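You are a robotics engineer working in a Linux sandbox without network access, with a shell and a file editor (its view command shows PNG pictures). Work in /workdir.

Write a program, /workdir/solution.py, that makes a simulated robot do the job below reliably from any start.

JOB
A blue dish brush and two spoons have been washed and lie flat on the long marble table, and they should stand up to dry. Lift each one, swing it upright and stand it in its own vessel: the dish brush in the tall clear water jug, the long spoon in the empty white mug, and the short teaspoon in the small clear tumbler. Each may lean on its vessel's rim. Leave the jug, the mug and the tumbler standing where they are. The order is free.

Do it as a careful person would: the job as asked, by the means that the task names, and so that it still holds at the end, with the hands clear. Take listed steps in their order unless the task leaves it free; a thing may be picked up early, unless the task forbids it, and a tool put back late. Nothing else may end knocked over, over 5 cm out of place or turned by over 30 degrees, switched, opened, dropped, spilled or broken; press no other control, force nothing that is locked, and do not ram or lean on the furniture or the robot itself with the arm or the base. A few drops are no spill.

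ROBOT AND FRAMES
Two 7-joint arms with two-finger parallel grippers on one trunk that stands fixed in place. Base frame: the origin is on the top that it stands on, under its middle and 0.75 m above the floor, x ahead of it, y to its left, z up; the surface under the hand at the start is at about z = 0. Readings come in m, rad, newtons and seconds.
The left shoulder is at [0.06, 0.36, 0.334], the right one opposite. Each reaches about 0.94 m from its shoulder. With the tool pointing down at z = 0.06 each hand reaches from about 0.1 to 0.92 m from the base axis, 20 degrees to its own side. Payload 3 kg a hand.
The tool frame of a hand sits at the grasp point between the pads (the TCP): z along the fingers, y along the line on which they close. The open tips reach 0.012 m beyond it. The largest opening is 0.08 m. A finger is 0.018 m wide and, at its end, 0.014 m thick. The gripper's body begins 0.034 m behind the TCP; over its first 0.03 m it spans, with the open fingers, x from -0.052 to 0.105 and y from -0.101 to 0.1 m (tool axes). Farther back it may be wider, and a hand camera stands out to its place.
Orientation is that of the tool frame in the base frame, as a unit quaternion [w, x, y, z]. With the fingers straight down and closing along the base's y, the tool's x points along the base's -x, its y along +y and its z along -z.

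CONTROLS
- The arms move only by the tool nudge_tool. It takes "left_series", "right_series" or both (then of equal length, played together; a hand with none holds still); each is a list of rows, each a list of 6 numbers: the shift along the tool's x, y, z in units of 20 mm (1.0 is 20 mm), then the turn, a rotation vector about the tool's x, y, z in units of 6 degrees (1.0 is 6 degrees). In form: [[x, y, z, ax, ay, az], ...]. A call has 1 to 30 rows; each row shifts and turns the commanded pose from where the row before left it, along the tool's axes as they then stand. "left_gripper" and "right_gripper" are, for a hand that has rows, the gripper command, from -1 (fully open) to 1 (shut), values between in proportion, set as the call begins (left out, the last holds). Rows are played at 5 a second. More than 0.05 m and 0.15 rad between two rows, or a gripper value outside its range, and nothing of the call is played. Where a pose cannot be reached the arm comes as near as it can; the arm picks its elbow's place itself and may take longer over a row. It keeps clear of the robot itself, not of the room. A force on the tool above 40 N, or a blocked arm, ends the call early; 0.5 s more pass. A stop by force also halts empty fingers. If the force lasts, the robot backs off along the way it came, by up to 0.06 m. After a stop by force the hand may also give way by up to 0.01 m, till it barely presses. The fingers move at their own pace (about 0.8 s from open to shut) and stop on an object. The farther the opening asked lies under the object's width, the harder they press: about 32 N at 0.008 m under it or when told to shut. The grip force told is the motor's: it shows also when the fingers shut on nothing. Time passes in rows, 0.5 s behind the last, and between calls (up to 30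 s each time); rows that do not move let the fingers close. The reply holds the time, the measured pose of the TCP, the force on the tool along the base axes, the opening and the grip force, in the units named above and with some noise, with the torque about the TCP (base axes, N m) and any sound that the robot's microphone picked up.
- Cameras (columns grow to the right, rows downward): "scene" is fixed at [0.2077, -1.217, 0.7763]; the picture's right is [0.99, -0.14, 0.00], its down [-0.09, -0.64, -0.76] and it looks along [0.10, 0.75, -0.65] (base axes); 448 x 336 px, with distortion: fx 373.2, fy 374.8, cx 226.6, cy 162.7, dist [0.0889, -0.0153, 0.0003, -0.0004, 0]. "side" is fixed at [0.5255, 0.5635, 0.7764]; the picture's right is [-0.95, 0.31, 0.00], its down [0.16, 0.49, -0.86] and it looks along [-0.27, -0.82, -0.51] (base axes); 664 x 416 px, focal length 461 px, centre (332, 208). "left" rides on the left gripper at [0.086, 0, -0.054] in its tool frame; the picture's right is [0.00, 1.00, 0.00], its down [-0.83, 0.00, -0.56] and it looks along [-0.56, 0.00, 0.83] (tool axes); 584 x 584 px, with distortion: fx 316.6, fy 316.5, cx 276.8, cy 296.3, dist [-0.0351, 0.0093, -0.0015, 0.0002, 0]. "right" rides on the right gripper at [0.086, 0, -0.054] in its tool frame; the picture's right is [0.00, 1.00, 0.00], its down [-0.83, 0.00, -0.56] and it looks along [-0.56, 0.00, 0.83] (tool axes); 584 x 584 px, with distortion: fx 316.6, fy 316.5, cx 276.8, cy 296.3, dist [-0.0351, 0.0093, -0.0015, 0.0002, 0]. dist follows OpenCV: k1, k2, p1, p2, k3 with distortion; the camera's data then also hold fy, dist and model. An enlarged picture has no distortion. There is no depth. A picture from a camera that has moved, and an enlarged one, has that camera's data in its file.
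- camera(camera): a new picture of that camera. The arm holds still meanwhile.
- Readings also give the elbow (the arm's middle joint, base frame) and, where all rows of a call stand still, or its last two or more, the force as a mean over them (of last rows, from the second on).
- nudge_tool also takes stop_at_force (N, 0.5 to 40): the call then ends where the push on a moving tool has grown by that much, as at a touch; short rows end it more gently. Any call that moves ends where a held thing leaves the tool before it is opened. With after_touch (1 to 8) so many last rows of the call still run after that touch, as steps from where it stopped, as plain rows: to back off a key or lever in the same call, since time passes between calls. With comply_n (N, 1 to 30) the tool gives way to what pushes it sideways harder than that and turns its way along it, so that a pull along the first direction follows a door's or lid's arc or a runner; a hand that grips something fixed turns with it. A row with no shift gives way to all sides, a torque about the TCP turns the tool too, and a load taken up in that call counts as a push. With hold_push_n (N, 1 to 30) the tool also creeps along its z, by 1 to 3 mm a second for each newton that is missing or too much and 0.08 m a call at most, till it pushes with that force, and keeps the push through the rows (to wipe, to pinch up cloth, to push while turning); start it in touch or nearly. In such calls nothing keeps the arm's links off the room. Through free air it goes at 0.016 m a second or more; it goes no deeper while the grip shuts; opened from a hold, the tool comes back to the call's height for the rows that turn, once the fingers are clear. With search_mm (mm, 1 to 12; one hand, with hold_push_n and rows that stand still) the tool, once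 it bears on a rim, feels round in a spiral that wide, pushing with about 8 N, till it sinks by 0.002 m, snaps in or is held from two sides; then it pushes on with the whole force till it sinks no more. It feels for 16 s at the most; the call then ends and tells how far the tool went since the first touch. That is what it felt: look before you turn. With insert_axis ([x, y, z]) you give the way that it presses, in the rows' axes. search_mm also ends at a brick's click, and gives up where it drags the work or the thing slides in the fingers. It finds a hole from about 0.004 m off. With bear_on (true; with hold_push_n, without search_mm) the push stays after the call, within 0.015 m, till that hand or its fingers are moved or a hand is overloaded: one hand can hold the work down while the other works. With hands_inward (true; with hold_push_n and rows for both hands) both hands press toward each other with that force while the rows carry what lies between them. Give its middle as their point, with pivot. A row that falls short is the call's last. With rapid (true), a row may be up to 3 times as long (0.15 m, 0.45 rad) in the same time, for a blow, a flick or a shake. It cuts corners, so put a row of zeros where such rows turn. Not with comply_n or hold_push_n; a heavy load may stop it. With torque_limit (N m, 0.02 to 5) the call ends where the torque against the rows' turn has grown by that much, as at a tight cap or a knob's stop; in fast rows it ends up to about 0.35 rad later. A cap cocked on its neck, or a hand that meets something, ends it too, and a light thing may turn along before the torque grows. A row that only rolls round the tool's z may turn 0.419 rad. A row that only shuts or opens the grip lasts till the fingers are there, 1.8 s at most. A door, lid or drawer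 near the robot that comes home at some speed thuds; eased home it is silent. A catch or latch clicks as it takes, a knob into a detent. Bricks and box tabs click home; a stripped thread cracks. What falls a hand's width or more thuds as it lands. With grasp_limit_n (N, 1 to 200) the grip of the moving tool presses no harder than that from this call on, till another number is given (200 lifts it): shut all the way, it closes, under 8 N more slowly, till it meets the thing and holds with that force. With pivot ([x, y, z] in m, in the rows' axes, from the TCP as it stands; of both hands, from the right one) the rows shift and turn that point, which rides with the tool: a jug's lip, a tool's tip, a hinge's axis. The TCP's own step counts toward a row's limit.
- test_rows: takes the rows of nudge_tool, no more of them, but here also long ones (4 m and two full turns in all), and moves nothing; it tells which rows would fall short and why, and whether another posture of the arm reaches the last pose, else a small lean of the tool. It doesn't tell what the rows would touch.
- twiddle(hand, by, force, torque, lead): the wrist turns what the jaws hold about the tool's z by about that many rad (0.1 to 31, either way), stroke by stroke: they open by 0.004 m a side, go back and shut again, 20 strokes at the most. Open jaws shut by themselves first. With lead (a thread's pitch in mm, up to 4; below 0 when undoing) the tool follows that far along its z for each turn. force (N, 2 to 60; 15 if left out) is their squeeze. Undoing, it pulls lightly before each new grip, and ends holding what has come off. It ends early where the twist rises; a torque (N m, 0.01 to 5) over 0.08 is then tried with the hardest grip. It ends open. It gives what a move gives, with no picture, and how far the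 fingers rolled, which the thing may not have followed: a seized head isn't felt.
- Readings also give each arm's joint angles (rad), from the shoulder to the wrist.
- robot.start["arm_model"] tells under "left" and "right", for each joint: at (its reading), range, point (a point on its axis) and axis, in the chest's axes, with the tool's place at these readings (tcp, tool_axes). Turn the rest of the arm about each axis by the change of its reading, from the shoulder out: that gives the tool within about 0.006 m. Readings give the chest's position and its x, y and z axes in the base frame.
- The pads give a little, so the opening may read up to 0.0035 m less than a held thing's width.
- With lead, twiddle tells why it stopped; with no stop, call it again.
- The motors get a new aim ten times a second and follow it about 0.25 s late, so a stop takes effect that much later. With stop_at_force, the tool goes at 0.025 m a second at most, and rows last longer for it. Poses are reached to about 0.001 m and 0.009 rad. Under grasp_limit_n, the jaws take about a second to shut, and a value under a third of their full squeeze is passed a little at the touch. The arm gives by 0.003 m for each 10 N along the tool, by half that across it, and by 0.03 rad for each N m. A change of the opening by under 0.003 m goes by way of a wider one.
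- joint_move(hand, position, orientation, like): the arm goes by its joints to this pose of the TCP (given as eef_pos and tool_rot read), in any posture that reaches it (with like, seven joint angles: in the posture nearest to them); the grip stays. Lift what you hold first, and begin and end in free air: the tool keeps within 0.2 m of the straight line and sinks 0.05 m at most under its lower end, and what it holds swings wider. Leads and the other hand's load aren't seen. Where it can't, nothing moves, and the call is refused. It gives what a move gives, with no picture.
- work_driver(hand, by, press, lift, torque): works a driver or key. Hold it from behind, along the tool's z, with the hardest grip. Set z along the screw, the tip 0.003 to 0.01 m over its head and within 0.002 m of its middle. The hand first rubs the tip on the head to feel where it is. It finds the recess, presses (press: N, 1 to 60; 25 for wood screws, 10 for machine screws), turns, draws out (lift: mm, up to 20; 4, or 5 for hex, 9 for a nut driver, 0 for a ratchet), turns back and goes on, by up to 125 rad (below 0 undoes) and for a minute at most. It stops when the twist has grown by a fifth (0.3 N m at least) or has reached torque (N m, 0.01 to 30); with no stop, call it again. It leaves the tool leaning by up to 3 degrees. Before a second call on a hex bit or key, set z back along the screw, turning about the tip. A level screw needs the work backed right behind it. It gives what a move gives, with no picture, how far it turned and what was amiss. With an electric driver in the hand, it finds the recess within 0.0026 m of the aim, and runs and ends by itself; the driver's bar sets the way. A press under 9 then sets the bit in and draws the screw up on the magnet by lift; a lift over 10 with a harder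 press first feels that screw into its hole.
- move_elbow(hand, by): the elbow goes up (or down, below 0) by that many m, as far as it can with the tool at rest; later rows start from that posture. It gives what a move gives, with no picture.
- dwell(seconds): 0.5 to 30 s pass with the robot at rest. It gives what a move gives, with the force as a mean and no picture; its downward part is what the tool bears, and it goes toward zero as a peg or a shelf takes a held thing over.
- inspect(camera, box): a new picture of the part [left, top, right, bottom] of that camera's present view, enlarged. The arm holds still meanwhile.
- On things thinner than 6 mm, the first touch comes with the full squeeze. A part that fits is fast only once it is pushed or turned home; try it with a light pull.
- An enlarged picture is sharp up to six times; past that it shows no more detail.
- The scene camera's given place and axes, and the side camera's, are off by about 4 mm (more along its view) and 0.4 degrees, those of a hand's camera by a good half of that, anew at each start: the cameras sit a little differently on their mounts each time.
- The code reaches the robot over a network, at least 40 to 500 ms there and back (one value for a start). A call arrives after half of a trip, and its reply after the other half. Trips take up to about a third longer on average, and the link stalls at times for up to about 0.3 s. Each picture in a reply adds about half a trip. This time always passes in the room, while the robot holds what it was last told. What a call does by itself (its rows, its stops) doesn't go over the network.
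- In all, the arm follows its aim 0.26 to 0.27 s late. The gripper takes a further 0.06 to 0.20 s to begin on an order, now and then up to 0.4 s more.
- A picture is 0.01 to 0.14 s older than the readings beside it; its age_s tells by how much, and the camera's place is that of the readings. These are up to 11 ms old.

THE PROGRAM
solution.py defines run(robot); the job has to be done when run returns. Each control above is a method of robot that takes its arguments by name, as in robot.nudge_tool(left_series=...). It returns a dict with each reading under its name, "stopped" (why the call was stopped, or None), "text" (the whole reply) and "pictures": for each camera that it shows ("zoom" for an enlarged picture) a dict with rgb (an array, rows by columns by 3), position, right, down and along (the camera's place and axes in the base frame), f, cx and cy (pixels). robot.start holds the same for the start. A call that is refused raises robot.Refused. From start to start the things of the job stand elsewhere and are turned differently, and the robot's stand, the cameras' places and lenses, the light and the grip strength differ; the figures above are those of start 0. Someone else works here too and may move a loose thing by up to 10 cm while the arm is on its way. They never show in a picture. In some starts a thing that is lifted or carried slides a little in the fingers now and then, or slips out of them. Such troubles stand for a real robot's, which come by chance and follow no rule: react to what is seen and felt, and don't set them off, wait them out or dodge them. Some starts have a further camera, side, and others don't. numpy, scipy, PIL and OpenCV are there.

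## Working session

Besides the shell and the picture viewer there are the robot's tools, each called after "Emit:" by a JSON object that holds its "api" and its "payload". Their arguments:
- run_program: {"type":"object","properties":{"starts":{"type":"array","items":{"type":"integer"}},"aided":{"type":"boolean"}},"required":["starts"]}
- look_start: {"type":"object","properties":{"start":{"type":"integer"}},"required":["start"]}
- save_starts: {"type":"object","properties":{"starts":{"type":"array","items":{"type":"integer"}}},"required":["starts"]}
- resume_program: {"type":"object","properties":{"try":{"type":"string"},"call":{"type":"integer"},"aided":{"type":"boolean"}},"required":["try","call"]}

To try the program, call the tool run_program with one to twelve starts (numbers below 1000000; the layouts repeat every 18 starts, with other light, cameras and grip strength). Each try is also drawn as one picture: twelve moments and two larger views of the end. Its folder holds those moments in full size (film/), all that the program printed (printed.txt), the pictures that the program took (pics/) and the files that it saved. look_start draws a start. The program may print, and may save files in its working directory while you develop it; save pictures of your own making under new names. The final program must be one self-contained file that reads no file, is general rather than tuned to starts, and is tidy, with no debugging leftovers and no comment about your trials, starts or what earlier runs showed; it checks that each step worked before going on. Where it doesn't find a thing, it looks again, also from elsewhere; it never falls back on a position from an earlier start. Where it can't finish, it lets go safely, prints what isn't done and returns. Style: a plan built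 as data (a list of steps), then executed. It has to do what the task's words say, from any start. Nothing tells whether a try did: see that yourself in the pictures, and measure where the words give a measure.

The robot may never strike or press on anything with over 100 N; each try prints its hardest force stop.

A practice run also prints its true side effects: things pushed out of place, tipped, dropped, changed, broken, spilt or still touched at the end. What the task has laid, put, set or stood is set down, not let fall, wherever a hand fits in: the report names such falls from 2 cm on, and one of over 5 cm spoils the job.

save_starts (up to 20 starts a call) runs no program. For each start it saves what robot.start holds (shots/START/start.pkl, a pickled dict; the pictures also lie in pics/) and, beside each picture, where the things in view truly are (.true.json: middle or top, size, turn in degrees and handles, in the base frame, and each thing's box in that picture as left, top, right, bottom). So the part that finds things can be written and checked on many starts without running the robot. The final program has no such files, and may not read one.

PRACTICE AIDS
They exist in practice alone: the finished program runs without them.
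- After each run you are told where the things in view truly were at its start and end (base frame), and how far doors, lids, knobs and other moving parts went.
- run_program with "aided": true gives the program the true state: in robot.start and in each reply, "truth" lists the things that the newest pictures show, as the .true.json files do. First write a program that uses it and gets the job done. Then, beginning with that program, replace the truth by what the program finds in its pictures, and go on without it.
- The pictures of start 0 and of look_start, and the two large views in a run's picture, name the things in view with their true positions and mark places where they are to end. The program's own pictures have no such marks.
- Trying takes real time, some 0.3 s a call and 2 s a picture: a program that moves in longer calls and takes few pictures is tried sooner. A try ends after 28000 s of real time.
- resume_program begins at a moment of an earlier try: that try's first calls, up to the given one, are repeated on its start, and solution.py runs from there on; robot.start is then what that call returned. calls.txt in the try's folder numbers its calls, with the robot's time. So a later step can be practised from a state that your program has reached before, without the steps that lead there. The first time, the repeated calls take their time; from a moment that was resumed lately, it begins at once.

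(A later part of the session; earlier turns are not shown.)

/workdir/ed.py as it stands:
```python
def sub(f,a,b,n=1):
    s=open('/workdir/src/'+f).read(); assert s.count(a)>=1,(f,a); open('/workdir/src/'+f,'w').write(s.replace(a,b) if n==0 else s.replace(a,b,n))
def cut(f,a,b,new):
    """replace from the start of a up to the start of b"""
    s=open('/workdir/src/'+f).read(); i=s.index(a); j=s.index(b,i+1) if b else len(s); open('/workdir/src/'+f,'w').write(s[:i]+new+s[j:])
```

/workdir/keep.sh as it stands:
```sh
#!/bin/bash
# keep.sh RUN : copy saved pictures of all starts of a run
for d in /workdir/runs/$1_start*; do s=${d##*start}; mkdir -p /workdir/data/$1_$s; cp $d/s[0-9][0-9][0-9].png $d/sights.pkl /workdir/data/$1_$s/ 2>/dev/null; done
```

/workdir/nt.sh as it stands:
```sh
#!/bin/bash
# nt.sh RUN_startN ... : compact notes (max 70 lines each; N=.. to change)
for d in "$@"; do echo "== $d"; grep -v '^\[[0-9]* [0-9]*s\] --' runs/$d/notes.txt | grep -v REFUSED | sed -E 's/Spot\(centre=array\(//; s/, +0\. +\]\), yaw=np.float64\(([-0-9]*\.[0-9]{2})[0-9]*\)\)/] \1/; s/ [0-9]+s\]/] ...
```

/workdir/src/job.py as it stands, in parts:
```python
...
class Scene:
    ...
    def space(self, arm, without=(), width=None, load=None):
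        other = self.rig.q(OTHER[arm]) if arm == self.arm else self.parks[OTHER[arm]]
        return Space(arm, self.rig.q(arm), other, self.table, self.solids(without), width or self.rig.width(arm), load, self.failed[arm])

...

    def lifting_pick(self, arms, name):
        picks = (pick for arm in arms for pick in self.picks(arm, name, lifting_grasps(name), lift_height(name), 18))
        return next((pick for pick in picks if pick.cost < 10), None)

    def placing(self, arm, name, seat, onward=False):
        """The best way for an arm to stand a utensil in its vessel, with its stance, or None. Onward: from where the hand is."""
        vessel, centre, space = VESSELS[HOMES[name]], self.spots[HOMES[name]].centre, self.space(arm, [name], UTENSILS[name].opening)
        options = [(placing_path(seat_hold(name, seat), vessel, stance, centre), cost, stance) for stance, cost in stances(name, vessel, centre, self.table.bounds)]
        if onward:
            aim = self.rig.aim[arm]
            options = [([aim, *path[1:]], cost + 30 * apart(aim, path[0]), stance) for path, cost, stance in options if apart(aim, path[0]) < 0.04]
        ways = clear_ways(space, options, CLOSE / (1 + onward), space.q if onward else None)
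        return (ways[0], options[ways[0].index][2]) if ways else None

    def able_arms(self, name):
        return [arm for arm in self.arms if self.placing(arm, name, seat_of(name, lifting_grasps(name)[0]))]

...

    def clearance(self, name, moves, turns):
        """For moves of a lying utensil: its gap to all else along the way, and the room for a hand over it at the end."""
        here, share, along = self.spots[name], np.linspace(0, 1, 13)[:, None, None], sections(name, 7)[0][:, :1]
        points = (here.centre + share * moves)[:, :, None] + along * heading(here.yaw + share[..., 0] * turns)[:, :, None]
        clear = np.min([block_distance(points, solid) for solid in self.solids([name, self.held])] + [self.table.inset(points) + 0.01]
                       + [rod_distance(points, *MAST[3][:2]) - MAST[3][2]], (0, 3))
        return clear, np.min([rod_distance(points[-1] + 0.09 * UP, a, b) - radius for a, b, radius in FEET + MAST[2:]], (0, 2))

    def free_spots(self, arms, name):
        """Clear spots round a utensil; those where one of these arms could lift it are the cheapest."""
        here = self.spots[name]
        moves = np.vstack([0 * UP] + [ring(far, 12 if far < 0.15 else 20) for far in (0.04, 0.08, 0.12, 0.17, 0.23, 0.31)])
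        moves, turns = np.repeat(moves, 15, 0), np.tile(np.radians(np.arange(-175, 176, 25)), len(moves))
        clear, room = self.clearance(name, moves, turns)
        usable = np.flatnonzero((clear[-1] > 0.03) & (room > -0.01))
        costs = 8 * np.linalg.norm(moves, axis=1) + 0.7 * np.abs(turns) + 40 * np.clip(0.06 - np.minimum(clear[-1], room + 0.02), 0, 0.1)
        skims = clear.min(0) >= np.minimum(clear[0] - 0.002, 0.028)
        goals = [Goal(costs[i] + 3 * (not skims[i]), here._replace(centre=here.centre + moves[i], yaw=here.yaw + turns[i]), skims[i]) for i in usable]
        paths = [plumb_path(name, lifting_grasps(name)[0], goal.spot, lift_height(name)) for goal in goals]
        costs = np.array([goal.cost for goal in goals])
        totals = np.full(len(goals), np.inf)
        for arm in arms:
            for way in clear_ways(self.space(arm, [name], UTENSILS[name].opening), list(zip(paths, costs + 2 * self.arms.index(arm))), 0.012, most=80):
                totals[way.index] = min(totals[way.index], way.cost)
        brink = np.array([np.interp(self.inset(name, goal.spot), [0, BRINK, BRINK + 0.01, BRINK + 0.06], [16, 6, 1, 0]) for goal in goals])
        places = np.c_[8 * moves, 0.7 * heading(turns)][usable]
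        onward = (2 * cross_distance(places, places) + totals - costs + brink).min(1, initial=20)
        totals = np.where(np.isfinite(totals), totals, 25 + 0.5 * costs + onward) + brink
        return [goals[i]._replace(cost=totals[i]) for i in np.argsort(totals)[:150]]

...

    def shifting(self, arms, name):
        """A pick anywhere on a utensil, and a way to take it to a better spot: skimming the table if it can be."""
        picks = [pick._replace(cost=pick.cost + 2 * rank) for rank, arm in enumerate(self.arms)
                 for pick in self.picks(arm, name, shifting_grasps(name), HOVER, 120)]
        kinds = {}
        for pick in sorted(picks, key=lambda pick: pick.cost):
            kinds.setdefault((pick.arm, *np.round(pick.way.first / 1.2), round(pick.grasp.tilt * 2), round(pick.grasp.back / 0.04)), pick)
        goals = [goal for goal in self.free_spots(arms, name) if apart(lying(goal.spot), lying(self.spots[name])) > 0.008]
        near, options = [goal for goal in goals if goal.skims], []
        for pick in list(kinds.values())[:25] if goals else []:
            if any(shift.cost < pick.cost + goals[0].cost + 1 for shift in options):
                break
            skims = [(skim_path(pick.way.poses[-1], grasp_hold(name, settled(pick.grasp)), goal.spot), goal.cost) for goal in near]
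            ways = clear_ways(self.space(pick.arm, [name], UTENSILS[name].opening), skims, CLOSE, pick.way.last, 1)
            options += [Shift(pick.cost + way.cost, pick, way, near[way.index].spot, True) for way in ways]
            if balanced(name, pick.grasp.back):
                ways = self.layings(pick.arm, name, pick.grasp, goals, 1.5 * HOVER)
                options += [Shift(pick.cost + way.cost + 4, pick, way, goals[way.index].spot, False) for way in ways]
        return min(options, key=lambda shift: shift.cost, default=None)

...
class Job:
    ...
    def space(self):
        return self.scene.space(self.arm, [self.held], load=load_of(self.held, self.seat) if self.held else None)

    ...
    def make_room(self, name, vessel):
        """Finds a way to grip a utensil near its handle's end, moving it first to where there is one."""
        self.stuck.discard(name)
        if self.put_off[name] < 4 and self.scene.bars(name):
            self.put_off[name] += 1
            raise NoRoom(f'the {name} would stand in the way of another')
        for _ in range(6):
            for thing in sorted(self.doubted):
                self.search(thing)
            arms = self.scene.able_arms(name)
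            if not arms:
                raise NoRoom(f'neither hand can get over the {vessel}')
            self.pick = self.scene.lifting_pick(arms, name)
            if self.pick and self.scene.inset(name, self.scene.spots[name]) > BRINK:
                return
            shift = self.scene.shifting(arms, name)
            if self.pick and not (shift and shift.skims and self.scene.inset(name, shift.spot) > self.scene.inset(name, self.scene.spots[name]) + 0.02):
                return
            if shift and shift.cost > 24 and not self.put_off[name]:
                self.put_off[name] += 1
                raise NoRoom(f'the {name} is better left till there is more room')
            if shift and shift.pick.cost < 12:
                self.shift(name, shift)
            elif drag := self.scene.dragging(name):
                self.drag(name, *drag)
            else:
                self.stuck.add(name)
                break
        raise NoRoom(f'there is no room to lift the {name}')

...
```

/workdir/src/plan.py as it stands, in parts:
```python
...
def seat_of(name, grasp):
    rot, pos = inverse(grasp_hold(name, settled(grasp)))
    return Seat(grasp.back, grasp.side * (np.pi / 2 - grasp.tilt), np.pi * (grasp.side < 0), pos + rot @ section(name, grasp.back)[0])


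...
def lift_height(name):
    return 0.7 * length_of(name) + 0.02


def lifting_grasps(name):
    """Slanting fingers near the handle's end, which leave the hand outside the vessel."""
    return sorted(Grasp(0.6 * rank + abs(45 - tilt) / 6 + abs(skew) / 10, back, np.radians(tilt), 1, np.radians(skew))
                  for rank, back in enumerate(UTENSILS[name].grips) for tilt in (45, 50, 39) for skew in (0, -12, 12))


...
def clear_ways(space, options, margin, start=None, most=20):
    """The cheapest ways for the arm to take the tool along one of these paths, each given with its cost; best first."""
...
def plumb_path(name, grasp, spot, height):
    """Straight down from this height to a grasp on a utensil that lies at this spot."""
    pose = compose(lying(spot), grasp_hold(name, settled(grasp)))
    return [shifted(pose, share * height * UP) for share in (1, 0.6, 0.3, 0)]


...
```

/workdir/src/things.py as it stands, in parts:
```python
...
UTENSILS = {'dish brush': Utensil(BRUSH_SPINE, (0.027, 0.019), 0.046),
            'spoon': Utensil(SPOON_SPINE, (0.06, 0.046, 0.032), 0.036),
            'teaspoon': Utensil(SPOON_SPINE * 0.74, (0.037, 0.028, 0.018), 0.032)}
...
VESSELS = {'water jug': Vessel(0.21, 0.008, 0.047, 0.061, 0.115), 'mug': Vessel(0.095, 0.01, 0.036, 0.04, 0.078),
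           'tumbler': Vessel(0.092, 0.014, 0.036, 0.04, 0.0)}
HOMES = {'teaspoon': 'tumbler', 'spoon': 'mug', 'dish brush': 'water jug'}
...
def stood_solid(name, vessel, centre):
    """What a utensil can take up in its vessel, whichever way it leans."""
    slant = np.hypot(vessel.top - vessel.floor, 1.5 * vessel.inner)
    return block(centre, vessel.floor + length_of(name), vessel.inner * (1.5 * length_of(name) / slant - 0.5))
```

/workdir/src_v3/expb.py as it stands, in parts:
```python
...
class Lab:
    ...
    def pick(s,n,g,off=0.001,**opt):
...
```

View /tmp/a.png

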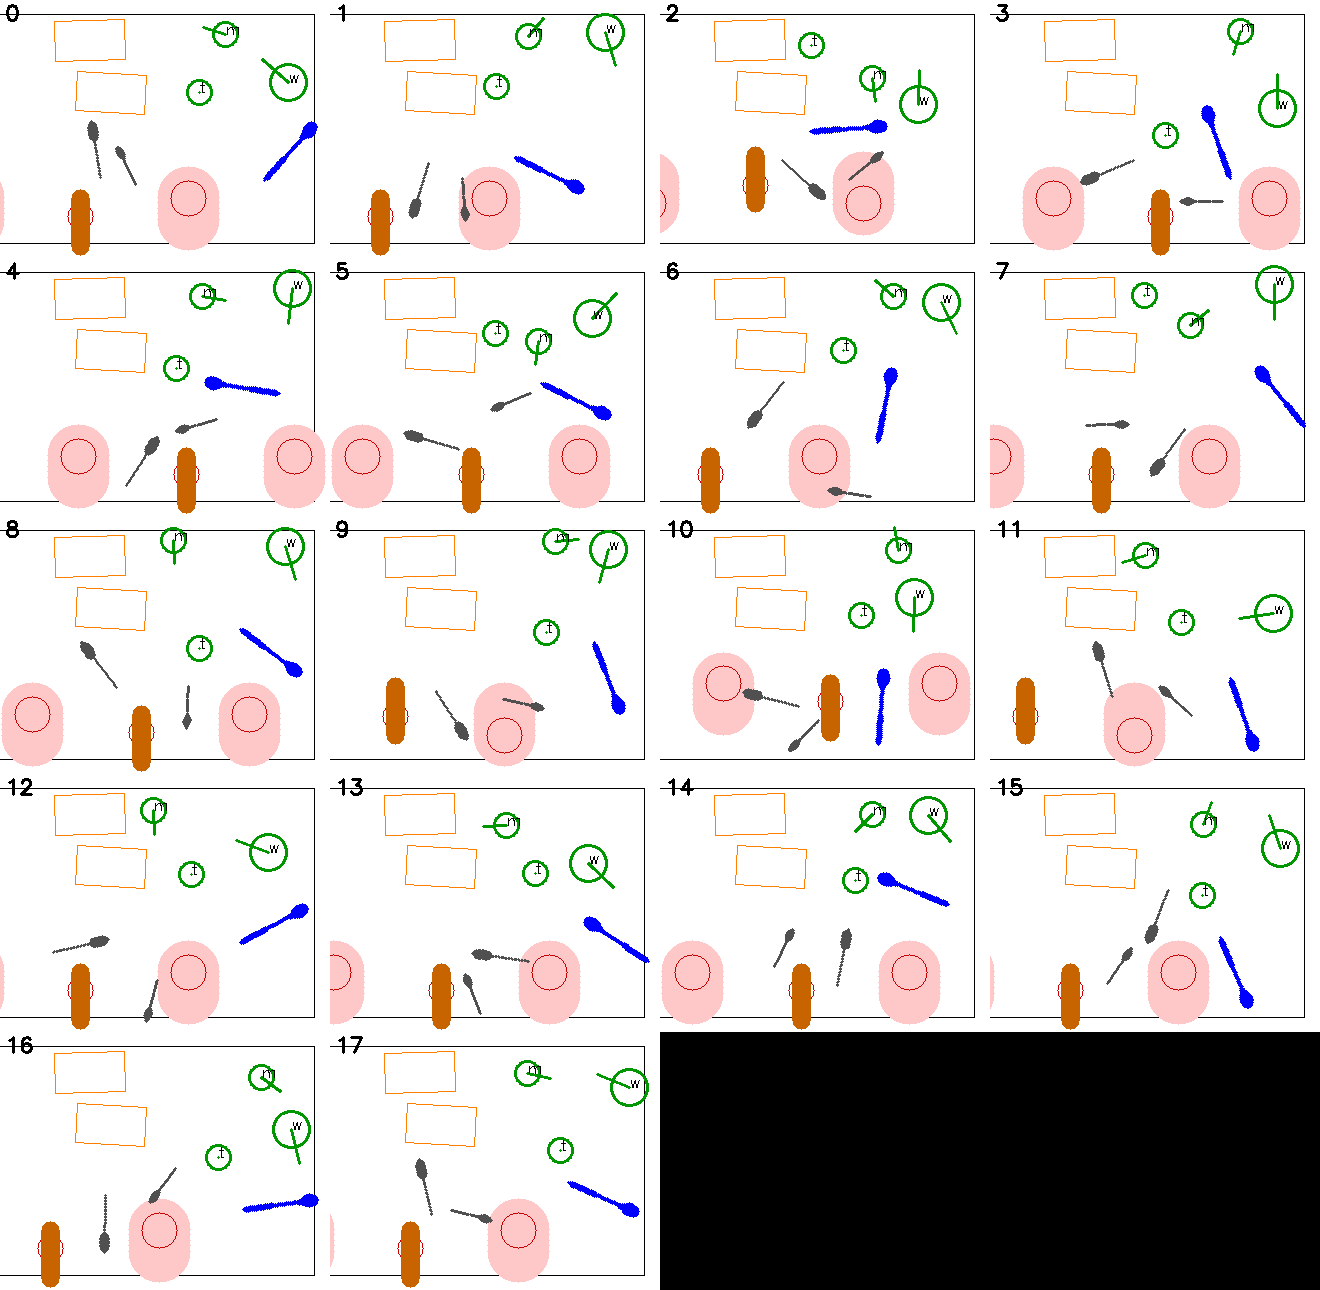

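```bash
cd /workdir; cat > /tmp/e.py <<'EOF'
from ed import *
cut('job.py',"    def lifting_pick(","    def placing(",'''    def lifting_pick(self, able, name):
        picks = (pick for arm, grasps in able.items() for pick in self.picks(arm, name, grasps, lift_height(name), 18))
        return next((pick for pick in picks if pick.cost < 10), None)

''')
cut('job.py',"    def able_arms(","    def clearance(",'''    def able_grips(self, name):
        """The arms and the places on its handle by which a utensil can be stood in its vessel."""
        return ((arm, back) for arm in self.arms for back in UTENSILS[name].grips
                if self.placing(arm, name, seat_of(name, lifting_grasps(name)[0]._replace(back=back))))

    def able_grasps(self, name):
        grips = list(self.able_grips(name))
        return {arm: [grasp for grasp in lifting_grasps(name) if (arm, grasp.back) in grips] for arm, _ in grips}

    def bars(self, name):
        """Whether this utensil, once it stands, would leave no way to the vessel of another."""
        others = [other for other in HOMES if other != name and other not in self.stood and any(self.able_grips(other))]
        self.stood[name] = stood_solid(name, VESSELS[HOMES[name]], self.spots[HOMES[name]].centre)
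        barred = not all(any(self.able_grips(other)) for other in others)
        del self.stood[name]
        return barred

''')
sub('job.py',"def free_spots(self, arms, name):","def free_spots(self, able, name):")
sub('job.py',"        paths = [plumb_path(name, lifting_grasps(name)[0], goal.spot, lift_height(name)) for goal in goals]\n","")
sub('job.py',"        for arm in arms:\n            for way in clear_ways(self.space(arm, [name], UTENSILS[name].opening), list(zip(paths","        for arm, grasps in able.items():\n            paths = [plumb_path(name, grasps[0], goal.spot, lift_height(name)) for goal in goals]\n            for way in clear_ways(self.space(arm, [name], UTENSILS[name].opening), list(zip(paths")
sub('job.py',"def shifting(self, arms, name):","def shifting(self, able, name):")
sub('job.py',"self.free_spots(arms, name) if apart","self.free_spots(able, name) if apart")
sub('job.py',"            arms = self.scene.able_arms(name)\n            if not arms:","            able = self.scene.able_grasps(name)\n            if not able:")
sub('job.py',"lifting_pick(arms, name)","lifting_pick(able, name)")
sub('job.py',"self.scene.shifting(arms, name)","self.scene.shifting(able, name)")
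sub('job.py',"self.scene.able_arms(name)","self.scene.able_grasps(name)")
EOF
python3 /tmp/e.py; (timeout 550 python3 mock.py 3 > /tmp/m1.txt & timeout 550 python3 mock.py 10 > /tmp/m2.txt; wait); cat /tmp/m1.txt /tmp/m2.txt | cut -c1-630; ./build.sh kin cam body rig things plan room sight dev eyes_truth job main
```

```text
3 done 3 {'j': 97, 'c': 33, 'n': 67} 85s right teaspoon (0.45, 0.067, 0.175, 1.0, 0.0) HIGH  | left brush (0.2, 0.119, 0.0, 1.0, 0.0) HIGH  ['SETBACK the teaspoon is better left till there is more room'] 
10 done 3 {'j': 123, 'c': 42, 'n': 95} 146s right brush (2.605, 0.015, 0.785, 1.0, 0.0) skim  | left teaspoon (0.52, 0.078, 0.0, 1.0, 0.0) HIGH  | left teaspoon (0.945, 0.056, 0.576, 1.0, 0.0) skim  | left spoon (2.73, 0.011, -0.175, 1.0, -0.209) skim  | left spoon (2.605, 0.011, 0.785, 1.0, 0.0) skim  ['SETBACK the spoon is better left till there is more room', 'SETBACK the teaspoon is better left till there is more room'] 
```

Emit:
{"api": "run_program", "payload": {"starts": [54,39,40,42,26,45,46,30,31,51,70,35], "aided": true}}

```text
start 54: the program ran to its end; ended at 389 s after 214 calls; force stops 0; side effects: none; picture: runs/028_start54/film.png
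truly, at the start (base frame, m): dish brush middle [0.211, -0.695, 0.02], turned -42.0 degrees; water jug middle [0.461, -0.672, 0.105], turned 49.0 degrees; spoon middle [0.222, -0.05, 0.009], turned 9.0 degrees; mug middle [0.61, -0.465, 0.048], turned 72.0 degrees; teaspoon middle [0.167, -0.152, 0.007], turned 26.0 degrees; tumbler middle [0.413, -0.396, 0.046], turned -134.0 degrees; bamboo lid middle [0.41, -0.1, 0.085], turned -93.0 degrees; tissue middle [0.407, -0.1, 0.068]; bamboo lid middle [0.585, -0.03, 0.085], turned -88.0 degrees; tissue box middle [0.41, -0.1, 0.041], turned -93.0 degrees
truly, at the end (base frame, m): dish brush middle [0.428, -0.666, 0.127], turned -58.0 degrees; water jug middle [0.461, -0.672, 0.105], turned 49.0 degrees; spoon middle [0.626, -0.497, 0.083], turned 146.0 degrees; mug middle [0.61, -0.465, 0.048], turned 72.0 degrees; teaspoon middle [0.4, -0.398, 0.068], turned 11.0 degrees; tumbler middle [0.413, -0.396, 0.046], turned -134.0 degrees

start 39: the program ran to its end; ended at 520 s after 262 calls; force stops 0; side effects: none; picture: runs/028_start39/film.png
truly, at the start (base frame, m): dish brush middle [0.243, -0.19, 0.02], turned 19.0 degrees; water jug middle [0.383, -0.389, 0.105], turned 1.0 degrees; spoon middle [0.148, 0.179, 0.009], turned 113.0 degrees; mug middle [0.598, -0.259, 0.048], turned 163.0 degrees; teaspoon middle [0.05, -0.136, 0.007], turned 90.0 degrees; tumbler middle [0.268, -0.014, 0.046], turned -67.0 degrees
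truly, at the end (base frame, m): dish brush middle [0.385, -0.404, 0.127], turned 137.0 degrees; water jug middle [0.383, -0.389, 0.105], turned 1.0 degrees; spoon middle [0.635, -0.283, 0.083], turned 141.0 degrees; mug middle [0.598, -0.259, 0.048], turned 163.0 degrees; teaspoon middle [0.256, -0.009, 0.068], turned -24.0 degrees; tumbler middle [0.268, -0.014, 0.046], turned -67.0 degrees; bamboo lid middle [0.41, 0.2, 0.085], turned -93.0 degrees; tissue middle [0.407, 0.2, 0.068]

start 40: the program ran to its end; ended at 362 s after 208 calls; force stops 0; side effects: none; picture: runs/028_start40/film.png
truly, at the start (base frame, m): dish brush middle [0.287, -0.19, 0.02], turned 81.0 degrees; water jug middle [0.592, -0.351, 0.105], turned 174.0 degrees; spoon middle [0.042, 0.146, 0.009], turned -33.0 degrees; mug middle [0.59, -0.071, 0.048], turned -101.0 degrees; teaspoon middle [0.162, -0.035, 0.007], turned 106.0 degrees; tumbler middle [0.351, 0.031, 0.046], turned -54.0 degrees
truly, at the end (base frame, m): dish brush middle [0.591, -0.367, 0.126], turned 23.0 degrees; water jug middle [0.592, -0.351, 0.105], turned 174.0 degrees; spoon middle [0.61, -0.032, 0.083], turned -125.0 degrees; mug middle [0.59, -0.071, 0.048], turned -101.0 degrees; teaspoon middle [0.364, 0.03, 0.067], turned 174.0 degrees; tumbler middle [0.351, 0.031, 0.046], turned -54.0 degrees

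start 42: the program ran to its end; ended at 445 s after 234 calls; force stops 0; side effects: jug broken; picture: runs/028_start42/film.png
truly, at the start (base frame, m): dish brush middle [0.227, -0.58, 0.02], turned -11.0 degrees; water jug middle [0.55, -0.779, 0.105], turned -155.0 degrees; spoon middle [0.231, -0.183, 0.009], turned 142.0 degrees; mug middle [0.603, -0.595, 0.048], turned 48.0 degrees; teaspoon middle [-0.065, -0.462, 0.007], turned 81.0 degrees; tumbler middle [0.413, -0.441, 0.046], turned -122.0 degrees; bamboo lid middle [0.41, -0.2, 0.085], turned -93.0 degrees
truly, at the end (base frame, m): dish brush middle [0.18, -0.576, 0.02], turned 63.0 degrees; water jug middle [7.65, -5.506, -60.732], turned -176.0 degrees; spoon middle [0.616, -0.597, 0.083], turned -160.0 degrees; mug middle [0.603, -0.595, 0.048], turned 48.0 degrees; teaspoon middle [0.404, -0.432, 0.067], turned -41.0 degrees; tumbler middle [0.413, -0.441, 0.046], turned -122.0 degrees; tissue refill pack middle [0.57, 0.12, 0.025]; bamboo lid middle [0.585, -0.13, 0.085], turned -88.0 degrees; microfibre cloth middle [0.293, 0.045, 0.007]; mug middle [0.55, 0.3, 0.048], turned 160.0 degrees; bamboo lid middle [0.41, -0.2, 0.085], turned -93.0 degrees; salt shaker middle [0.33, 0.27, 0.044], turned -90.0 degrees; tissue box middle [0.585, -0.13, 0.041], turned -88.0 degrees; tissue middle [0.407, -0.2, 0.068]; tissue box middle [0.41, -0.2, 0.041], turned -93.0 degrees; pepper shaker middle [0.28, 0.35, 0.044], turned -90.0 degrees
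NOT DONE dish brush

start 26: the program ran to its end; ended at 371 s after 227 calls; force stops 0; side effects: none; picture: runs/028_start26/film.png
truly, at the start (base frame, m): dish brush middle [0.268, -0.431, 0.02], turned -127.0 degrees; water jug middle [0.596, -0.489, 0.105], turned -163.0 degrees; spoon middle [0.223, 0.139, 0.009], turned 38.0 degrees; mug middle [0.623, -0.108, 0.048], turned -178.0 degrees; teaspoon middle [0.083, -0.155, 0.007], turned 178.0 degrees; tumbler middle [0.278, -0.196, 0.046], turned -80.0 degrees; bamboo lid middle [0.41, 0.1, 0.085], turned -93.0 degrees; tissue middle [0.407, 0.1, 0.068]; bamboo lid middle [0.585, 0.17, 0.085], turned -88.0 degrees; tissue box middle [0.41, 0.1, 0.041], turned -93.0 degrees
truly, at the end (base frame, m): dish brush middle [0.593, -0.469, 0.127], turned -22.0 degrees; water jug middle [0.596, -0.489, 0.105], turned -163.0 degrees; spoon middle [0.656, -0.13, 0.083], turned 131.0 degrees; mug middle [0.623, -0.108, 0.048], turned -178.0 degrees; teaspoon middle [0.216, -0.266, 0.067], turned 40.0 degrees; tumbler middle [0.226, -0.258, 0.046], turned -82.0 degrees

start 45: the program ran to its end; ended at 502 s after 259 calls; force stops 0; side effects: none; picture: runs/028_start45/film.png
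truly, at the start (base frame, m): dish brush middle [-0.132, 0.705, 0.02], turned 21.0 degrees; water jug middle [-0.535, 0.703, 0.105], turned -15.0 degrees; spoon middle [-0.005, 0.185, 0.009], turned 33.0 degrees; mug middle [-0.586, 0.548, 0.048], turned 94.0 degrees; teaspoon middle [-0.044, 0.425, 0.007], turned 77.0 degrees; tumbler middle [-0.28, 0.503, 0.046], turned 178.0 degrees
truly, at the end (base frame, m): dish brush middle [-0.537, 0.731, 0.127], turned -140.0 degrees; water jug middle [-0.535, 0.703, 0.105], turned -15.0 degrees; spoon middle [-0.602, 0.552, 0.084], turned -39.0 degrees; mug middle [-0.586, 0.548, 0.048], turned 94.0 degrees; teaspoon middle [-0.272, 0.491, 0.066], turned 132.0 degrees; tumbler middle [-0.28, 0.503, 0.046], turned 178.0 degrees

start 46: the program ran to its end; ended at 522 s after 268 calls; force stops 0; side effects: none; picture: runs/028_start46/film.png
truly, at the start (base frame, m): dish brush middle [-0.019, -0.167, 0.02], turned -4.0 degrees; water jug middle [0.325, -0.279, 0.105], turned 178.0 degrees; spoon middle [0.009, 0.201, 0.009], turned 76.0 degrees; mug middle [0.522, -0.223, 0.048], turned 12.0 degrees; teaspoon middle [-0.112, 0.09, 0.007], turned 136.0 degrees; tumbler middle [0.289, -0.103, 0.046], turned -105.0 degrees
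truly, at the end (base frame, m): dish brush middle [0.377, -0.288, 0.125], turned 163.0 degrees; water jug middle [0.325, -0.279, 0.105], turned 178.0 degrees; spoon middle [0.478, -0.225, 0.09], turned 14.0 degrees; mug middle [0.522, -0.223, 0.048], turned 12.0 degrees; teaspoon middle [0.28, -0.112, 0.067], turned 47.0 degrees; tumbler middle [0.289, -0.103, 0.046], turned -105.0 degrees; bamboo lid middle [0.31, 0.2, 0.085], turned -93.0 degrees; tissue middle [0.307, 0.2, 0.068]

start 30: the program ran to its end; ended at 483 s after 253 calls; force stops 0; side effects: none; picture: runs/028_start30/film.png
truly, at the start (base frame, m): dish brush middle [0.215, -0.64, 0.02], turned -62.0 degrees; water jug middle [0.467, -0.603, 0.105], turned 69.0 degrees; spoon middle [0.147, 0.0, 0.009], turned -77.0 degrees; mug middle [0.58, -0.242, 0.048], turned -176.0 degrees; teaspoon middle [-0.036, -0.236, 0.007], turned 165.0 degrees; tumbler middle [0.384, -0.369, 0.046], turned -54.0 degrees; bamboo lid middle [0.41, -0.1, 0.085], turned -93.0 degrees; bamboo lid middle [0.585, -0.03, 0.085], turned -88.0 degrees; tissue middle [0.407, -0.1, 0.068]; tissue box middle [0.41, -0.1, 0.041], turned -93.0 degrees; tissue box middle [0.585, -0.03, 0.041], turned -88.0 degrees
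truly, at the end (base frame, m): dish brush middle [0.481, -0.607, 0.127], turned -137.0 degrees; water jug middle [0.467, -0.603, 0.105], turned 69.0 degrees; spoon middle [0.61, -0.217, 0.083], turned -119.0 degrees; mug middle [0.58, -0.242, 0.048], turned -176.0 degrees; teaspoon middle [-0.05, -0.307, 0.01], turned -177.0 degrees; tumbler middle [0.384, -0.369, 0.046], turned -54.0 degrees
NOT DONE teaspoon

start 31: the program ran to its end; ended at 363 s after 207 calls; force stops 0; side effects: none; picture: runs/028_start31/film.png
truly, at the start (base frame, m): dish brush middle [0.163, -0.588, 0.02], turned 56.0 degrees; water jug middle [0.404, -0.509, 0.105], turned -134.0 degrees; spoon middle [0.109, -0.198, 0.009], turned 82.0 degrees; mug middle [0.547, -0.203, 0.048], turned 92.0 degrees; teaspoon middle [-0.014, -0.106, 0.007], turned 21.0 degrees; tumbler middle [0.387, -0.314, 0.046], turned 105.0 degrees; bamboo lid middle [0.41, 0.0, 0.085], turned -93.0 degrees
truly, at the end (base frame, m): dish brush middle [0.412, -0.521, 0.127], turned 74.0 degrees; water jug middle [0.404, -0.509, 0.105], turned -134.0 degrees; spoon middle [0.551, -0.247, 0.083], turned 98.0 degrees; mug middle [0.547, -0.203, 0.048], turned 92.0 degrees; teaspoon middle [0.396, -0.302, 0.066], turned -119.0 degrees; tumbler middle [0.387, -0.314, 0.046], turned 105.0 degrees

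start 51: the program ran to its end; ended at 425 s after 249 calls; force stops 1, the hardest at 45 N; side effects: none; picture: runs/028_start51/film.png
truly, at the start (base frame, m): dish brush middle [0.06, -0.546, 0.02], turned -157.0 degrees; water jug middle [0.495, -0.691, 0.105], turned 19.0 degrees; spoon middle [0.245, -0.29, 0.009], turned 159.0 degrees; mug middle [0.567, -0.447, 0.048], turned -20.0 degrees; teaspoon middle [0.079, -0.161, 0.007], turned -34.0 degrees; tumbler middle [0.315, -0.439, 0.046], turned -50.0 degrees; bamboo lid middle [0.585, -0.03, 0.085], turned -88.0 degrees; bamboo lid middle [0.41, -0.1, 0.085], turned -93.0 degrees; tissue middle [0.406, -0.1, 0.068]; tissue box middle [0.585, -0.03, 0.041], turned -88.0 degrees; tissue box middle [0.41, -0.1, 0.041], turned -93.0 degrees
truly, at the end (base frame, m): dish brush middle [0.565, -0.64, 0.123], turned -132.0 degrees; water jug middle [0.577, -0.647, 0.105], turned 17.0 degrees; spoon middle [0.568, -0.421, 0.083], turned -130.0 degrees; mug middle [0.567, -0.447, 0.048], turned -20.0 degrees; teaspoon middle [0.303, -0.445, 0.067], turned 24.0 degrees; tumbler middle [0.315, -0.439, 0.046], turned -50.0 degrees

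start 70: the program ran to its end; ended at 334 s after 183 calls; force stops 0; side effects: none; picture: runs/028_start70/film.png
truly, at the start (base frame, m): dish brush middle [0.144, -0.763, 0.02], turned -82.0 degrees; water jug middle [0.369, -0.808, 0.105], turned -168.0 degrees; spoon middle [0.079, -0.18, 0.009], turned 178.0 degrees; mug middle [0.559, -0.716, 0.048], turned -126.0 degrees; teaspoon middle [0.208, -0.373, 0.007], turned 143.0 degrees; tumbler middle [0.301, -0.557, 0.046], turned -145.0 degrees; bamboo lid middle [0.585, -0.13, 0.085], turned -88.0 degrees; bamboo lid middle [0.41, -0.2, 0.085], turned -93.0 degrees; tissue refill pack middle [0.57, 0.12, 0.025]; tissue box middle [0.585, -0.13, 0.041], turned -88.0 degrees; tissue middle [0.407, -0.2, 0.068]
truly, at the end (base frame, m): dish brush middle [0.377, -0.824, 0.125], turned 51.0 degrees; water jug middle [0.369, -0.808, 0.105], turned -168.0 degrees; spoon middle [0.578, -0.728, 0.082], turned 107.0 degrees; mug middle [0.559, -0.716, 0.048], turned -126.0 degrees; teaspoon middle [0.29, -0.564, 0.067], turned 36.0 degrees; tumbler middle [0.301, -0.557, 0.046], turned -145.0 degrees

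start 35: the program ran to its end; ended at 389 s after 206 calls; force stops 0; side effects: none; picture: runs/028_start35/film.png
truly, at the start (base frame, m): dish brush middle [0.167, -0.639, 0.02], turned -114.0 degrees; water jug middle [0.543, -0.706, 0.105], turned 68.0 degrees; spoon middle [0.203, -0.048, 0.009], turned 13.0 degrees; mug middle [0.578, -0.406, 0.048], turned -102.0 degrees; teaspoon middle [0.109, -0.202, 0.007], turned -104.0 degrees; tumbler middle [0.325, -0.498, 0.046], turned -106.0 degrees; bamboo lid middle [0.41, -0.1, 0.085], turned -93.0 degrees
truly, at the end (base frame, m): dish brush middle [0.529, -0.698, 0.127], turned -84.0 degrees; water jug middle [0.543, -0.706, 0.105], turned 68.0 degrees; spoon middle [0.592, -0.363, 0.083], turned -116.0 degrees; mug middle [0.578, -0.406, 0.048], turned -102.0 degrees; teaspoon middle [0.339, -0.5, 0.066], turned 168.0 degrees; tumbler middle [0.325, -0.498, 0.046], turned -106.0 degrees
```

```bash
cd /workdir; ./keep.sh 028; for s in 54 39 40 42 26 45 46 30 31 51 70 35; do echo "== $s $(tail -1 runs/028_start$s/notes.txt | cut -c1-12)"; ./nt.sh 028_start$s | grep -E '!!|STOP|TEST' | uniq -f1 | head -12; done; grep -h "seat" runs/028_start*/notes.txt | awk '{print $4,$(NF-8),$(NF-6)}' | sort | awk '{a[$1]=a[$1]" "$3} END{for(k in a)print k,a[k]}'
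```

```text
== 54 [209 675s] -
== 39 [257 778s] -
[26] !! the teaspoon is better left till there is more room
[46] STOP nudge_tool in row 14 the held thing left the tool
[46] !! the spoon slipped out of the fingers
[72] !! the spoon is not where it was
== 40 [203 580s] -
[171] STOP nudge_tool in row 8 the held thing left the tool
[171] !! the brush slipped out of the fingers
== 42 [232 703s] S
[171] !! the brush is not where it was
[203] !! the water jug is not where it was
[225] !! neither hand can get over the water jug
== 26 [222 626s] -
[68] !! there is no room for the hand over the tumbler
== 45 [253 749s] -
[74] !! the teaspoon is not where it was
== 46 [262 872s] -
[32] !! the teaspoon is better left till there is more room
[33] !! the spoon is better left till there is more room
== 30 [252 757s] S
[25] !! the teaspoon is better left till there is more room
[103] STOP joint_move the held thing left the tool
[103] !! the teaspoon slipped out of the fingers
[180] TEST right hand would fall short: row 25, 26, 27, 28, 29 (row 25: the arm would meet the robot's body; s
[180] !! the right hand cannot follow its way
[188] TEST right hand would fall short: row 25, 26, 27, 28, 29 (row 25: the arm would meet the robot's body; s
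[188] !! the right hand cannot follow its way
[206] TEST right hand would fall short: row 25, 26, 27, 28, 29 (row 25: the arm would meet the robot's body; s
[206] !! the right hand cannot follow its way
[210] TEST right hand would fall short: row 5, 6, 24 (row 5: the arm would meet the robot's body; short by 0.0
[210] !! the right hand cannot follow its way
[215] TEST right hand would fall short: row 6 (row 6: the arm would meet the robot's body; short by 0.021 m an
== 31 [202 633s] -
[118] STOP nudge_tool in row 9 the held thing left the tool
[118] !! the spoon slipped out of the fingers
== 51 [244 658s] -
[172] STOP joint_move the force on the tool passed its limit at 45 N (the readings are from after the stop)
[172] !! the brush slipped out of the fingers
[196] STOP nudge_tool in row 12 the held thing left the tool
[196] !! the brush slipped out of the fingers
== 70 [178 507s] -
== 35 [201 630s] -
[51] TEST right hand would fall short: row 12, 13, 14 (row 12: the arm would meet the robot's body; short by 0
[163] !! the right hand did not get through: it fell short
dish  35.0 35.4 41.1 30.8 43.9 44.3 44.6 35.8 38.3 43.6 44.8 45.1 45.4 42.6 44.0 44.2 44.3 44.4 44.4 44.5 44.6 44.6 44.9 45.0 42.1
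teaspoon  29.3 49.5 50.0 -20.5 -23.3 33.1 45.1 46.2 50.7 32.0 32.7 51.0 20.2 20.7 44.7 46.8 46.9 29.1 42.1 42.4 45.1 45.1 45.2 45.4 39.3
spoon  33.3 35.3 44.6 41.3 43.3 43.8 44.6 45.3 39.1 40.9 42.3 43.1 43.4 43.7 43.9 44.4 45.1 45.3 45.5 43.2 43.8 49.7 38.5 47.8
```

```bash
cd /workdir; python3 - <<'EOF'
import json,numpy as np
np.set_printoptions(precision=3,suppress=True,linewidth=200)
for d,a,b,v in (('028_start42',176,206,'water jug'),('028_start51',160,174,'water jug'),('028_start26',52,70,'tumbler')):
    print(d); last=None
    for l in open(f'runs/{d}/log.jsonl'):
        e=json.loads(l); r=e.get('reply')
        if not r or not a<=e['n']<=b or 'right_eef_pos' not in r: continue
        T={t['name']:t for t in r.get('truth',[])}; j=T.get(v); u=T.get('dish brush' if 'jug' in v else 'teaspoon')
        print(e['n'],e['call'][:5],'t',r['time'],np.array(r['right_eef_pos']),r['right_grip_width'],np.array(r['right_force']),j and (j['centre'],j['tilt']),u and (u['centre'],u['foot_top_z'][0]),(r['stopped'] or '')[22:60],r.get('heard',''))
EOF
```

```text
028_start42
177 joint t 343.2 [ 0.103 -0.649  0.333] 0.0465 [ 0.9 -0.5  0.1] ([7.65, -5.506, -60.732], 72) ([0.181, -0.576, 0.02], -0.002)  
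179 nudge t 347.9 [ 0.103 -0.649  0.333] 0.0465 [-0.7  0.  -0.2] ([7.65, -5.506, -60.732], 72) ([0.181, -0.576, 0.02], -0.002)  
180 joint t 350.3 [ 0.129 -0.621  0.3  ] 0.0465 [-0.2 -0.4 -0.5] ([7.65, -5.506, -60.732], 72) ([0.181, -0.576, 0.02], -0.002)  
181 joint t 352.1 [ 0.15  -0.604  0.277] 0.0465 [ 0.1  0.2 -0.4] ([7.65, -5.506, -60.732], 72) ([0.181, -0.576, 0.02], -0.002)  
182 joint t 353.6 [ 0.153 -0.562  0.244] 0.0465 [-0.2 -0.4  0.6] ([7.65, -5.506, -60.732], 72) ([0.181, -0.576, 0.02], -0.002)  
183 joint t 355.1 [ 0.151 -0.538  0.223] 0.0465 [-0.1  0.1 -0.4] ([7.65, -5.506, -60.732], 72) ([0.181, -0.576, 0.02], -0.002)  
184 joint t 356.6 [ 0.147 -0.533  0.205] 0.0465 [0.1 0.6 0.6] ([7.65, -5.506, -60.732], 72) ([0.181, -0.576, 0.02], -0.002)  
186 nudge t 359.7 [ 0.126 -0.548  0.194] 0.0465 [-0.5 -0.3  0.1] ([7.65, -5.506, -60.732], 72) ([0.181, -0.576, 0.02], -0.002)  
187 joint t 361.3 [ 0.087 -0.598  0.209] 0.0465 [ 0.1  0.1 -0.2] ([7.65, -5.506, -60.732], 72) ([0.181, -0.576, 0.02], -0.002)  
190 nudge t 364.7 [ 0.087 -0.598  0.064] 0.0465 [-0.2  0.6  0.5] ([7.65, -5.506, -60.732], 72) ([0.181, -0.576, 0.02], -0.002)  
192 nudge t 368.1 [ 0.087 -0.598  0.035] 0.0465 [ 0.4 -0.4  0. ] ([7.65, -5.506, -60.732], 72) ([0.181, -0.576, 0.02], -0.002)  
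193 nudge t 369.7 [ 0.087 -0.598  0.018] 0.0465 [0.3 0.8 0. ] ([7.65, -5.506, -60.732], 72) ([0.181, -0.576, 0.02], -0.002)  
194 nudge t 371.0 [ 0.087 -0.598  0.015] 0.0465 [ 0.  -0.4 -0.3] ([7.65, -5.506, -60.732], 72) ([0.181, -0.576, 0.02], -0.002)  
196 nudge t 373.5 [ 0.087 -0.598  0.015] 0.0236 [-0.2  0.1 -0.3] ([7.65, -5.506, -60.732], 72) ([0.181, -0.575, 0.02], -0.001)  
197 nudge t 377.7 [ 0.087 -0.598  0.209] 0.0236 [-0.3  0.1 -0.6] ([7.65, -5.506, -60.732], 72) ([0.181, -0.575, 0.213], 0.192)  
199 joint t 382.4 [ 0.16  -0.717  0.268] 0.0236 [-0.5 -0.4 -0.1] ([7.65, -5.506, -60.732], 72) ([0.217, -0.641, 0.249], 0.194)  
200 joint t 384.1 [ 0.294 -0.794  0.353] 0.0236 [-0.2 -1.   0.3] ([7.65, -5.506, -60.732], 72) ([0.291, -0.711, 0.303], 0.211)  
201 joint t 385.8 [ 0.458 -0.798  0.466] 0.0236 [ 0.5  0.4 -1. ] ([7.65, -5.506, -60.732], 72) ([0.411, -0.758, 0.391], 0.275)  
202 joint t 387.4 [ 0.577 -0.768  0.461] 0.0236 [ 0.8 -0.4  0.3] ([7.65, -5.506, -60.732], 72) ([0.52, -0.769, 0.382], 0.266)  
204 nudge t 389.5 [ 0.577 -0.768  0.46 ] 0.0236 [ 0.1 -0.2 -1.9] ([7.65, -5.506, -60.732], 72) ([0.52, -0.769, 0.381], 0.265)  
205 joint t 391.6 [ 0.409 -0.807  0.349] 0.0236 [ 0.4 -0.7  0. ] ([7.65, -5.506, -60.732], 72) ([0.358, -0.749, 0.29], 0.189)  
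206 joint t 393.3 [ 0.251 -0.765  0.262] 0.0236 [-0.3 -0.7 -0.8] ([7.65, -5.506, -60.732], 72) ([0.24, -0.673, 0.236], 0.172)  
028_start51
160 joint t 281.8 [ 0.046 -0.552  0.071] 0.0457 [ 0.7 -0.5 -0.2] ([0.577, -0.647, 0.105], 0) ([0.06, -0.546, 0.02], 0.0)  
163 nudge t 284.2 [ 0.046 -0.551  0.057] 0.0457 [0.3 0.4 1. ] ([0.577, -0.647, 0.105], 0) ([0.06, -0.546, 0.02], 0.0)  
164 nudge t 286.3 [ 0.046 -0.551  0.023] 0.0457 [-0.7 -0.2 -0.2] ([0.577, -0.647, 0.105], 0) ([0.06, -0.546, 0.02], 0.0)  
165 nudge t 287.4 [ 0.046 -0.551  0.02 ] 0.0457 [ 0.5 -0.1  0. ] ([0.577, -0.647, 0.105], 0) ([0.06, -0.546, 0.02], 0.0)  
167 nudge t 289.6 [ 0.046 -0.551  0.02 ] 0.0169 [-0.7  0.1  0.5] ([0.577, -0.647, 0.105], 0) ([0.056, -0.541, 0.022], -0.006)  
168 nudge t 291.7 [ 0.047 -0.551  0.071] 0.0168 [0.1 0.1 0.1] ([0.577, -0.647, 0.105], 0) ([0.056, -0.541, 0.072], 0.045)  
169 joint t 293.8 [ 0.07  -0.558  0.075] 0.0168 [-0.1 -0.6 -0.4] ([0.577, -0.647, 0.105], 0) ([0.076, -0.546, 0.076], 0.048)  
170 joint t 295.2 [ 0.088 -0.564  0.079] 0.0105 [ 6.  -5.5 -2.2] ([0.577, -0.647, 0.105], 0) ([0.086, -0.547, 0.085], 0.045)  
171 joint t 296.5 [ 0.11  -0.572  0.085] 0.0148 [ 22.1 -16.   -9.3] ([0.577, -0.647, 0.105], 0) ([0.105, -0.555, 0.09], 0.049)  
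172 joint t 297.7 [ 0.118 -0.578  0.084] 0.0 [0.1 0.3 0.7] ([0.577, -0.647, 0.105], 0) ([0.109, -0.566, 0.093], 0.038) the force on the tool passed its limit 
173 nudge t 299.2 [ 0.117 -0.578  0.085] 0.0239 [0.2 0.7 0. ] ([0.577, -0.647, 0.105], 0) ([0.11, -0.52, 0.013], -0.031)  
174 joint t 301.1 [ 0.211 -0.685  0.108] 0.0239 [-0.3  0.6 -0.7] ([0.577, -0.647, 0.105], 0) ([0.11, -0.52, 0.013], -0.031)  
028_start26
53 nudge t 86.9 [ 0.155 -0.072  0.065] 0.0315 [ 0.3 -0.5  0.3] ([0.226, -0.258, 0.046], 0) ([0.124, -0.085, 0.007], 0.0)  
55 nudge t 89.6 [ 0.153 -0.071  0.035] 0.0315 [-0.2  0.6  1. ] ([0.226, -0.258, 0.046], 0) ([0.124, -0.085, 0.007], 0.0)  
56 nudge t 91.0 [ 0.154 -0.072  0.018] 0.0315 [ 0.9 -0.1 -0.2] ([0.226, -0.258, 0.046], 0) ([0.124, -0.085, 0.007], 0.0)  
57 nudge t 92.0 [ 0.154 -0.072  0.016] 0.0315 [ 0.  -0.2  0.8] ([0.226, -0.258, 0.046], 0) ([0.124, -0.085, 0.007], 0.0)  
59 nudge t 93.9 [ 0.154 -0.072  0.016] 0.0067 [-0.6 -0.8 -0.4] ([0.226, -0.258, 0.046], 0) ([0.124, -0.085, 0.007], -0.001)  
60 nudge t 96.9 [ 0.155 -0.071  0.132] 0.0067 [-0.4  0.2  0.1] ([0.226, -0.258, 0.046], 0) ([0.125, -0.084, 0.124], 0.116)  
62 joint t 99.4 [ 0.108 -0.082  0.123] 0.0067 [-0.3 -0.1 -1.6] ([0.226, -0.258, 0.046], 0) ([0.083, -0.105, 0.118], 0.102)  
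63 joint t 100.7 [ 0.103 -0.11   0.13 ] 0.0067 [ 0.5 -0.3  0. ] ([0.226, -0.258, 0.046], 0) ([0.086, -0.138, 0.121], 0.104)  
64 joint t 102.1 [ 0.121 -0.114  0.154] 0.0067 [-0.1  0.6 -0.9] ([0.226, -0.258, 0.046], 0) ([0.11, -0.14, 0.135], 0.089)  
65 joint t 103.4 [ 0.169 -0.112  0.19 ] 0.0067 [ 0.2  0.2 -0.4] ([0.226, -0.258, 0.046], 0) ([0.167, -0.127, 0.16], 0.095)  
66 joint t 104.7 [ 0.243 -0.125  0.244] 0.0067 [ 0.  -0.3 -0.1] ([0.226, -0.258, 0.046], 0) ([0.254, -0.128, 0.212], 0.149)  
67 joint t 105.9 [ 0.286 -0.2    0.225] 0.0067 [0.6 0.  0.4] ([0.226, -0.258, 0.046], 0) ([0.296, -0.204, 0.193], 0.13)  
69 nudge t 107.8 [ 0.286 -0.2    0.225] 0.0067 [ 0.5  0.4 -1. ] ([0.226, -0.258, 0.046], 0) ([0.296, -0.204, 0.193], 0.13)  
70 nudge t 109.3 [ 0.286 -0.2    0.225] 0.0067 [-0.5  0.4 -0.5] ([0.226, -0.258, 0.046], 0) ([0.296, -0.204, 0.193], 0.13)  
```

```bash
cd /workdir; cat > an33.py <<'EOF'
import json,numpy as np,glob,sys
np.set_printoptions(precision=3,suppress=True,linewidth=200)
# when did a vessel move, and what was the robot doing
for d in sorted(glob.glob(f'runs/{sys.argv[1]}_start*')):
    last={}; prev=None; shown=0
    for l in open(d+'/log.jsonl'):
        e=json.loads(l); r=e.get('reply')
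        if not r or 'truth' not in r: continue
        for t in r['truth']:
            n=t['name']
            if n in('water jug','tumbler') or n=='mug' and (n not in last and abs(t['centre'][1])<9 and t['yaw'] not in (160,-20) or n in last and np.linalg.norm(np.subtract(t['centre'],last[n]))<0.2):
                if n in last and np.linalg.norm(np.subtract(t['centre'],last[n]))>0.01 and shown<4:
                    shown+=1; print(d[5:],e['n'],e['call'],n,last[n],'->',t['centre'],t['tilt'],'hands',np.array(r.get('right_eef_pos',0)),np.array(r.get('left_eef_pos',0)),r.get('heard',''))
                last[n]=t['centre']
EOF
python3 an33.py 028; N=30 ./nt.sh 028_start42 | tail -18
```

```text
028_start26 31 joint_move tumbler [0.278, -0.196, 0.046] -> [0.229, -0.255, 0.046] 0 hands [ 0.339 -0.551  0.516] [ 0.125 -0.156  0.065] 
028_start42 146 joint_move water jug [0.55, -0.779, 0.105] -> [0.541, -1.033, -0.268] 138 hands [ 0.523 -0.836  0.236] [0.4   0.359 0.516] 
028_start42 147 joint_move water jug [0.541, -1.033, -0.268] -> [7.65, -5.506, -60.732] 72 hands [ 0.387 -0.905  0.241] [0.399 0.359 0.516] crash
028_start51 155 joint_move water jug [0.5, -0.688, 0.105] -> [0.577, -0.647, 0.105] 0 hands [ 0.472 -0.666  0.275] [0.398 0.359 0.516] 
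[95] width 0.0068 None
[100] lift right spoon (0.0, 0.06, 0.785, 1.0, 0.0) 1.779
[121] width 0.0088 None
[123] seat spoon back 0.061 pitch 43.4 x 0.0015 y 0.0004 tilt 1
[123] place 3.0704
[131] seat spoon back 0.062 pitch 43.2 x 0.0009 y 0.0007 tilt 57
[139] floor -0.0027
[144] shift right brush (0.45, 0.119, 0.175, -1.0, 0.0) skim [ 0.227, -0.66 ] 0.24 8.3311
[156] width 0.0192 None
[161] lift right brush (0.0, 0.027, 0.785, 1.0, 0.0) 2.5819
[171] !! the brush is not where it was
[178] lift right brush (0.0, 0.027, 0.785, 1.0, 0.0) 3.1971
[196] width 0.0236 None
[198] seat brush back 0.027 pitch 45.4 x 0.0005 y -0.0013 tilt 3
[198] place 3.1784
[203] seat brush back 0.027 pitch 44.8 x 0.0002 y -0.0011 tilt 57
[203] !! the water jug is not where it was
[225] !! neither hand can get over the water jug
```

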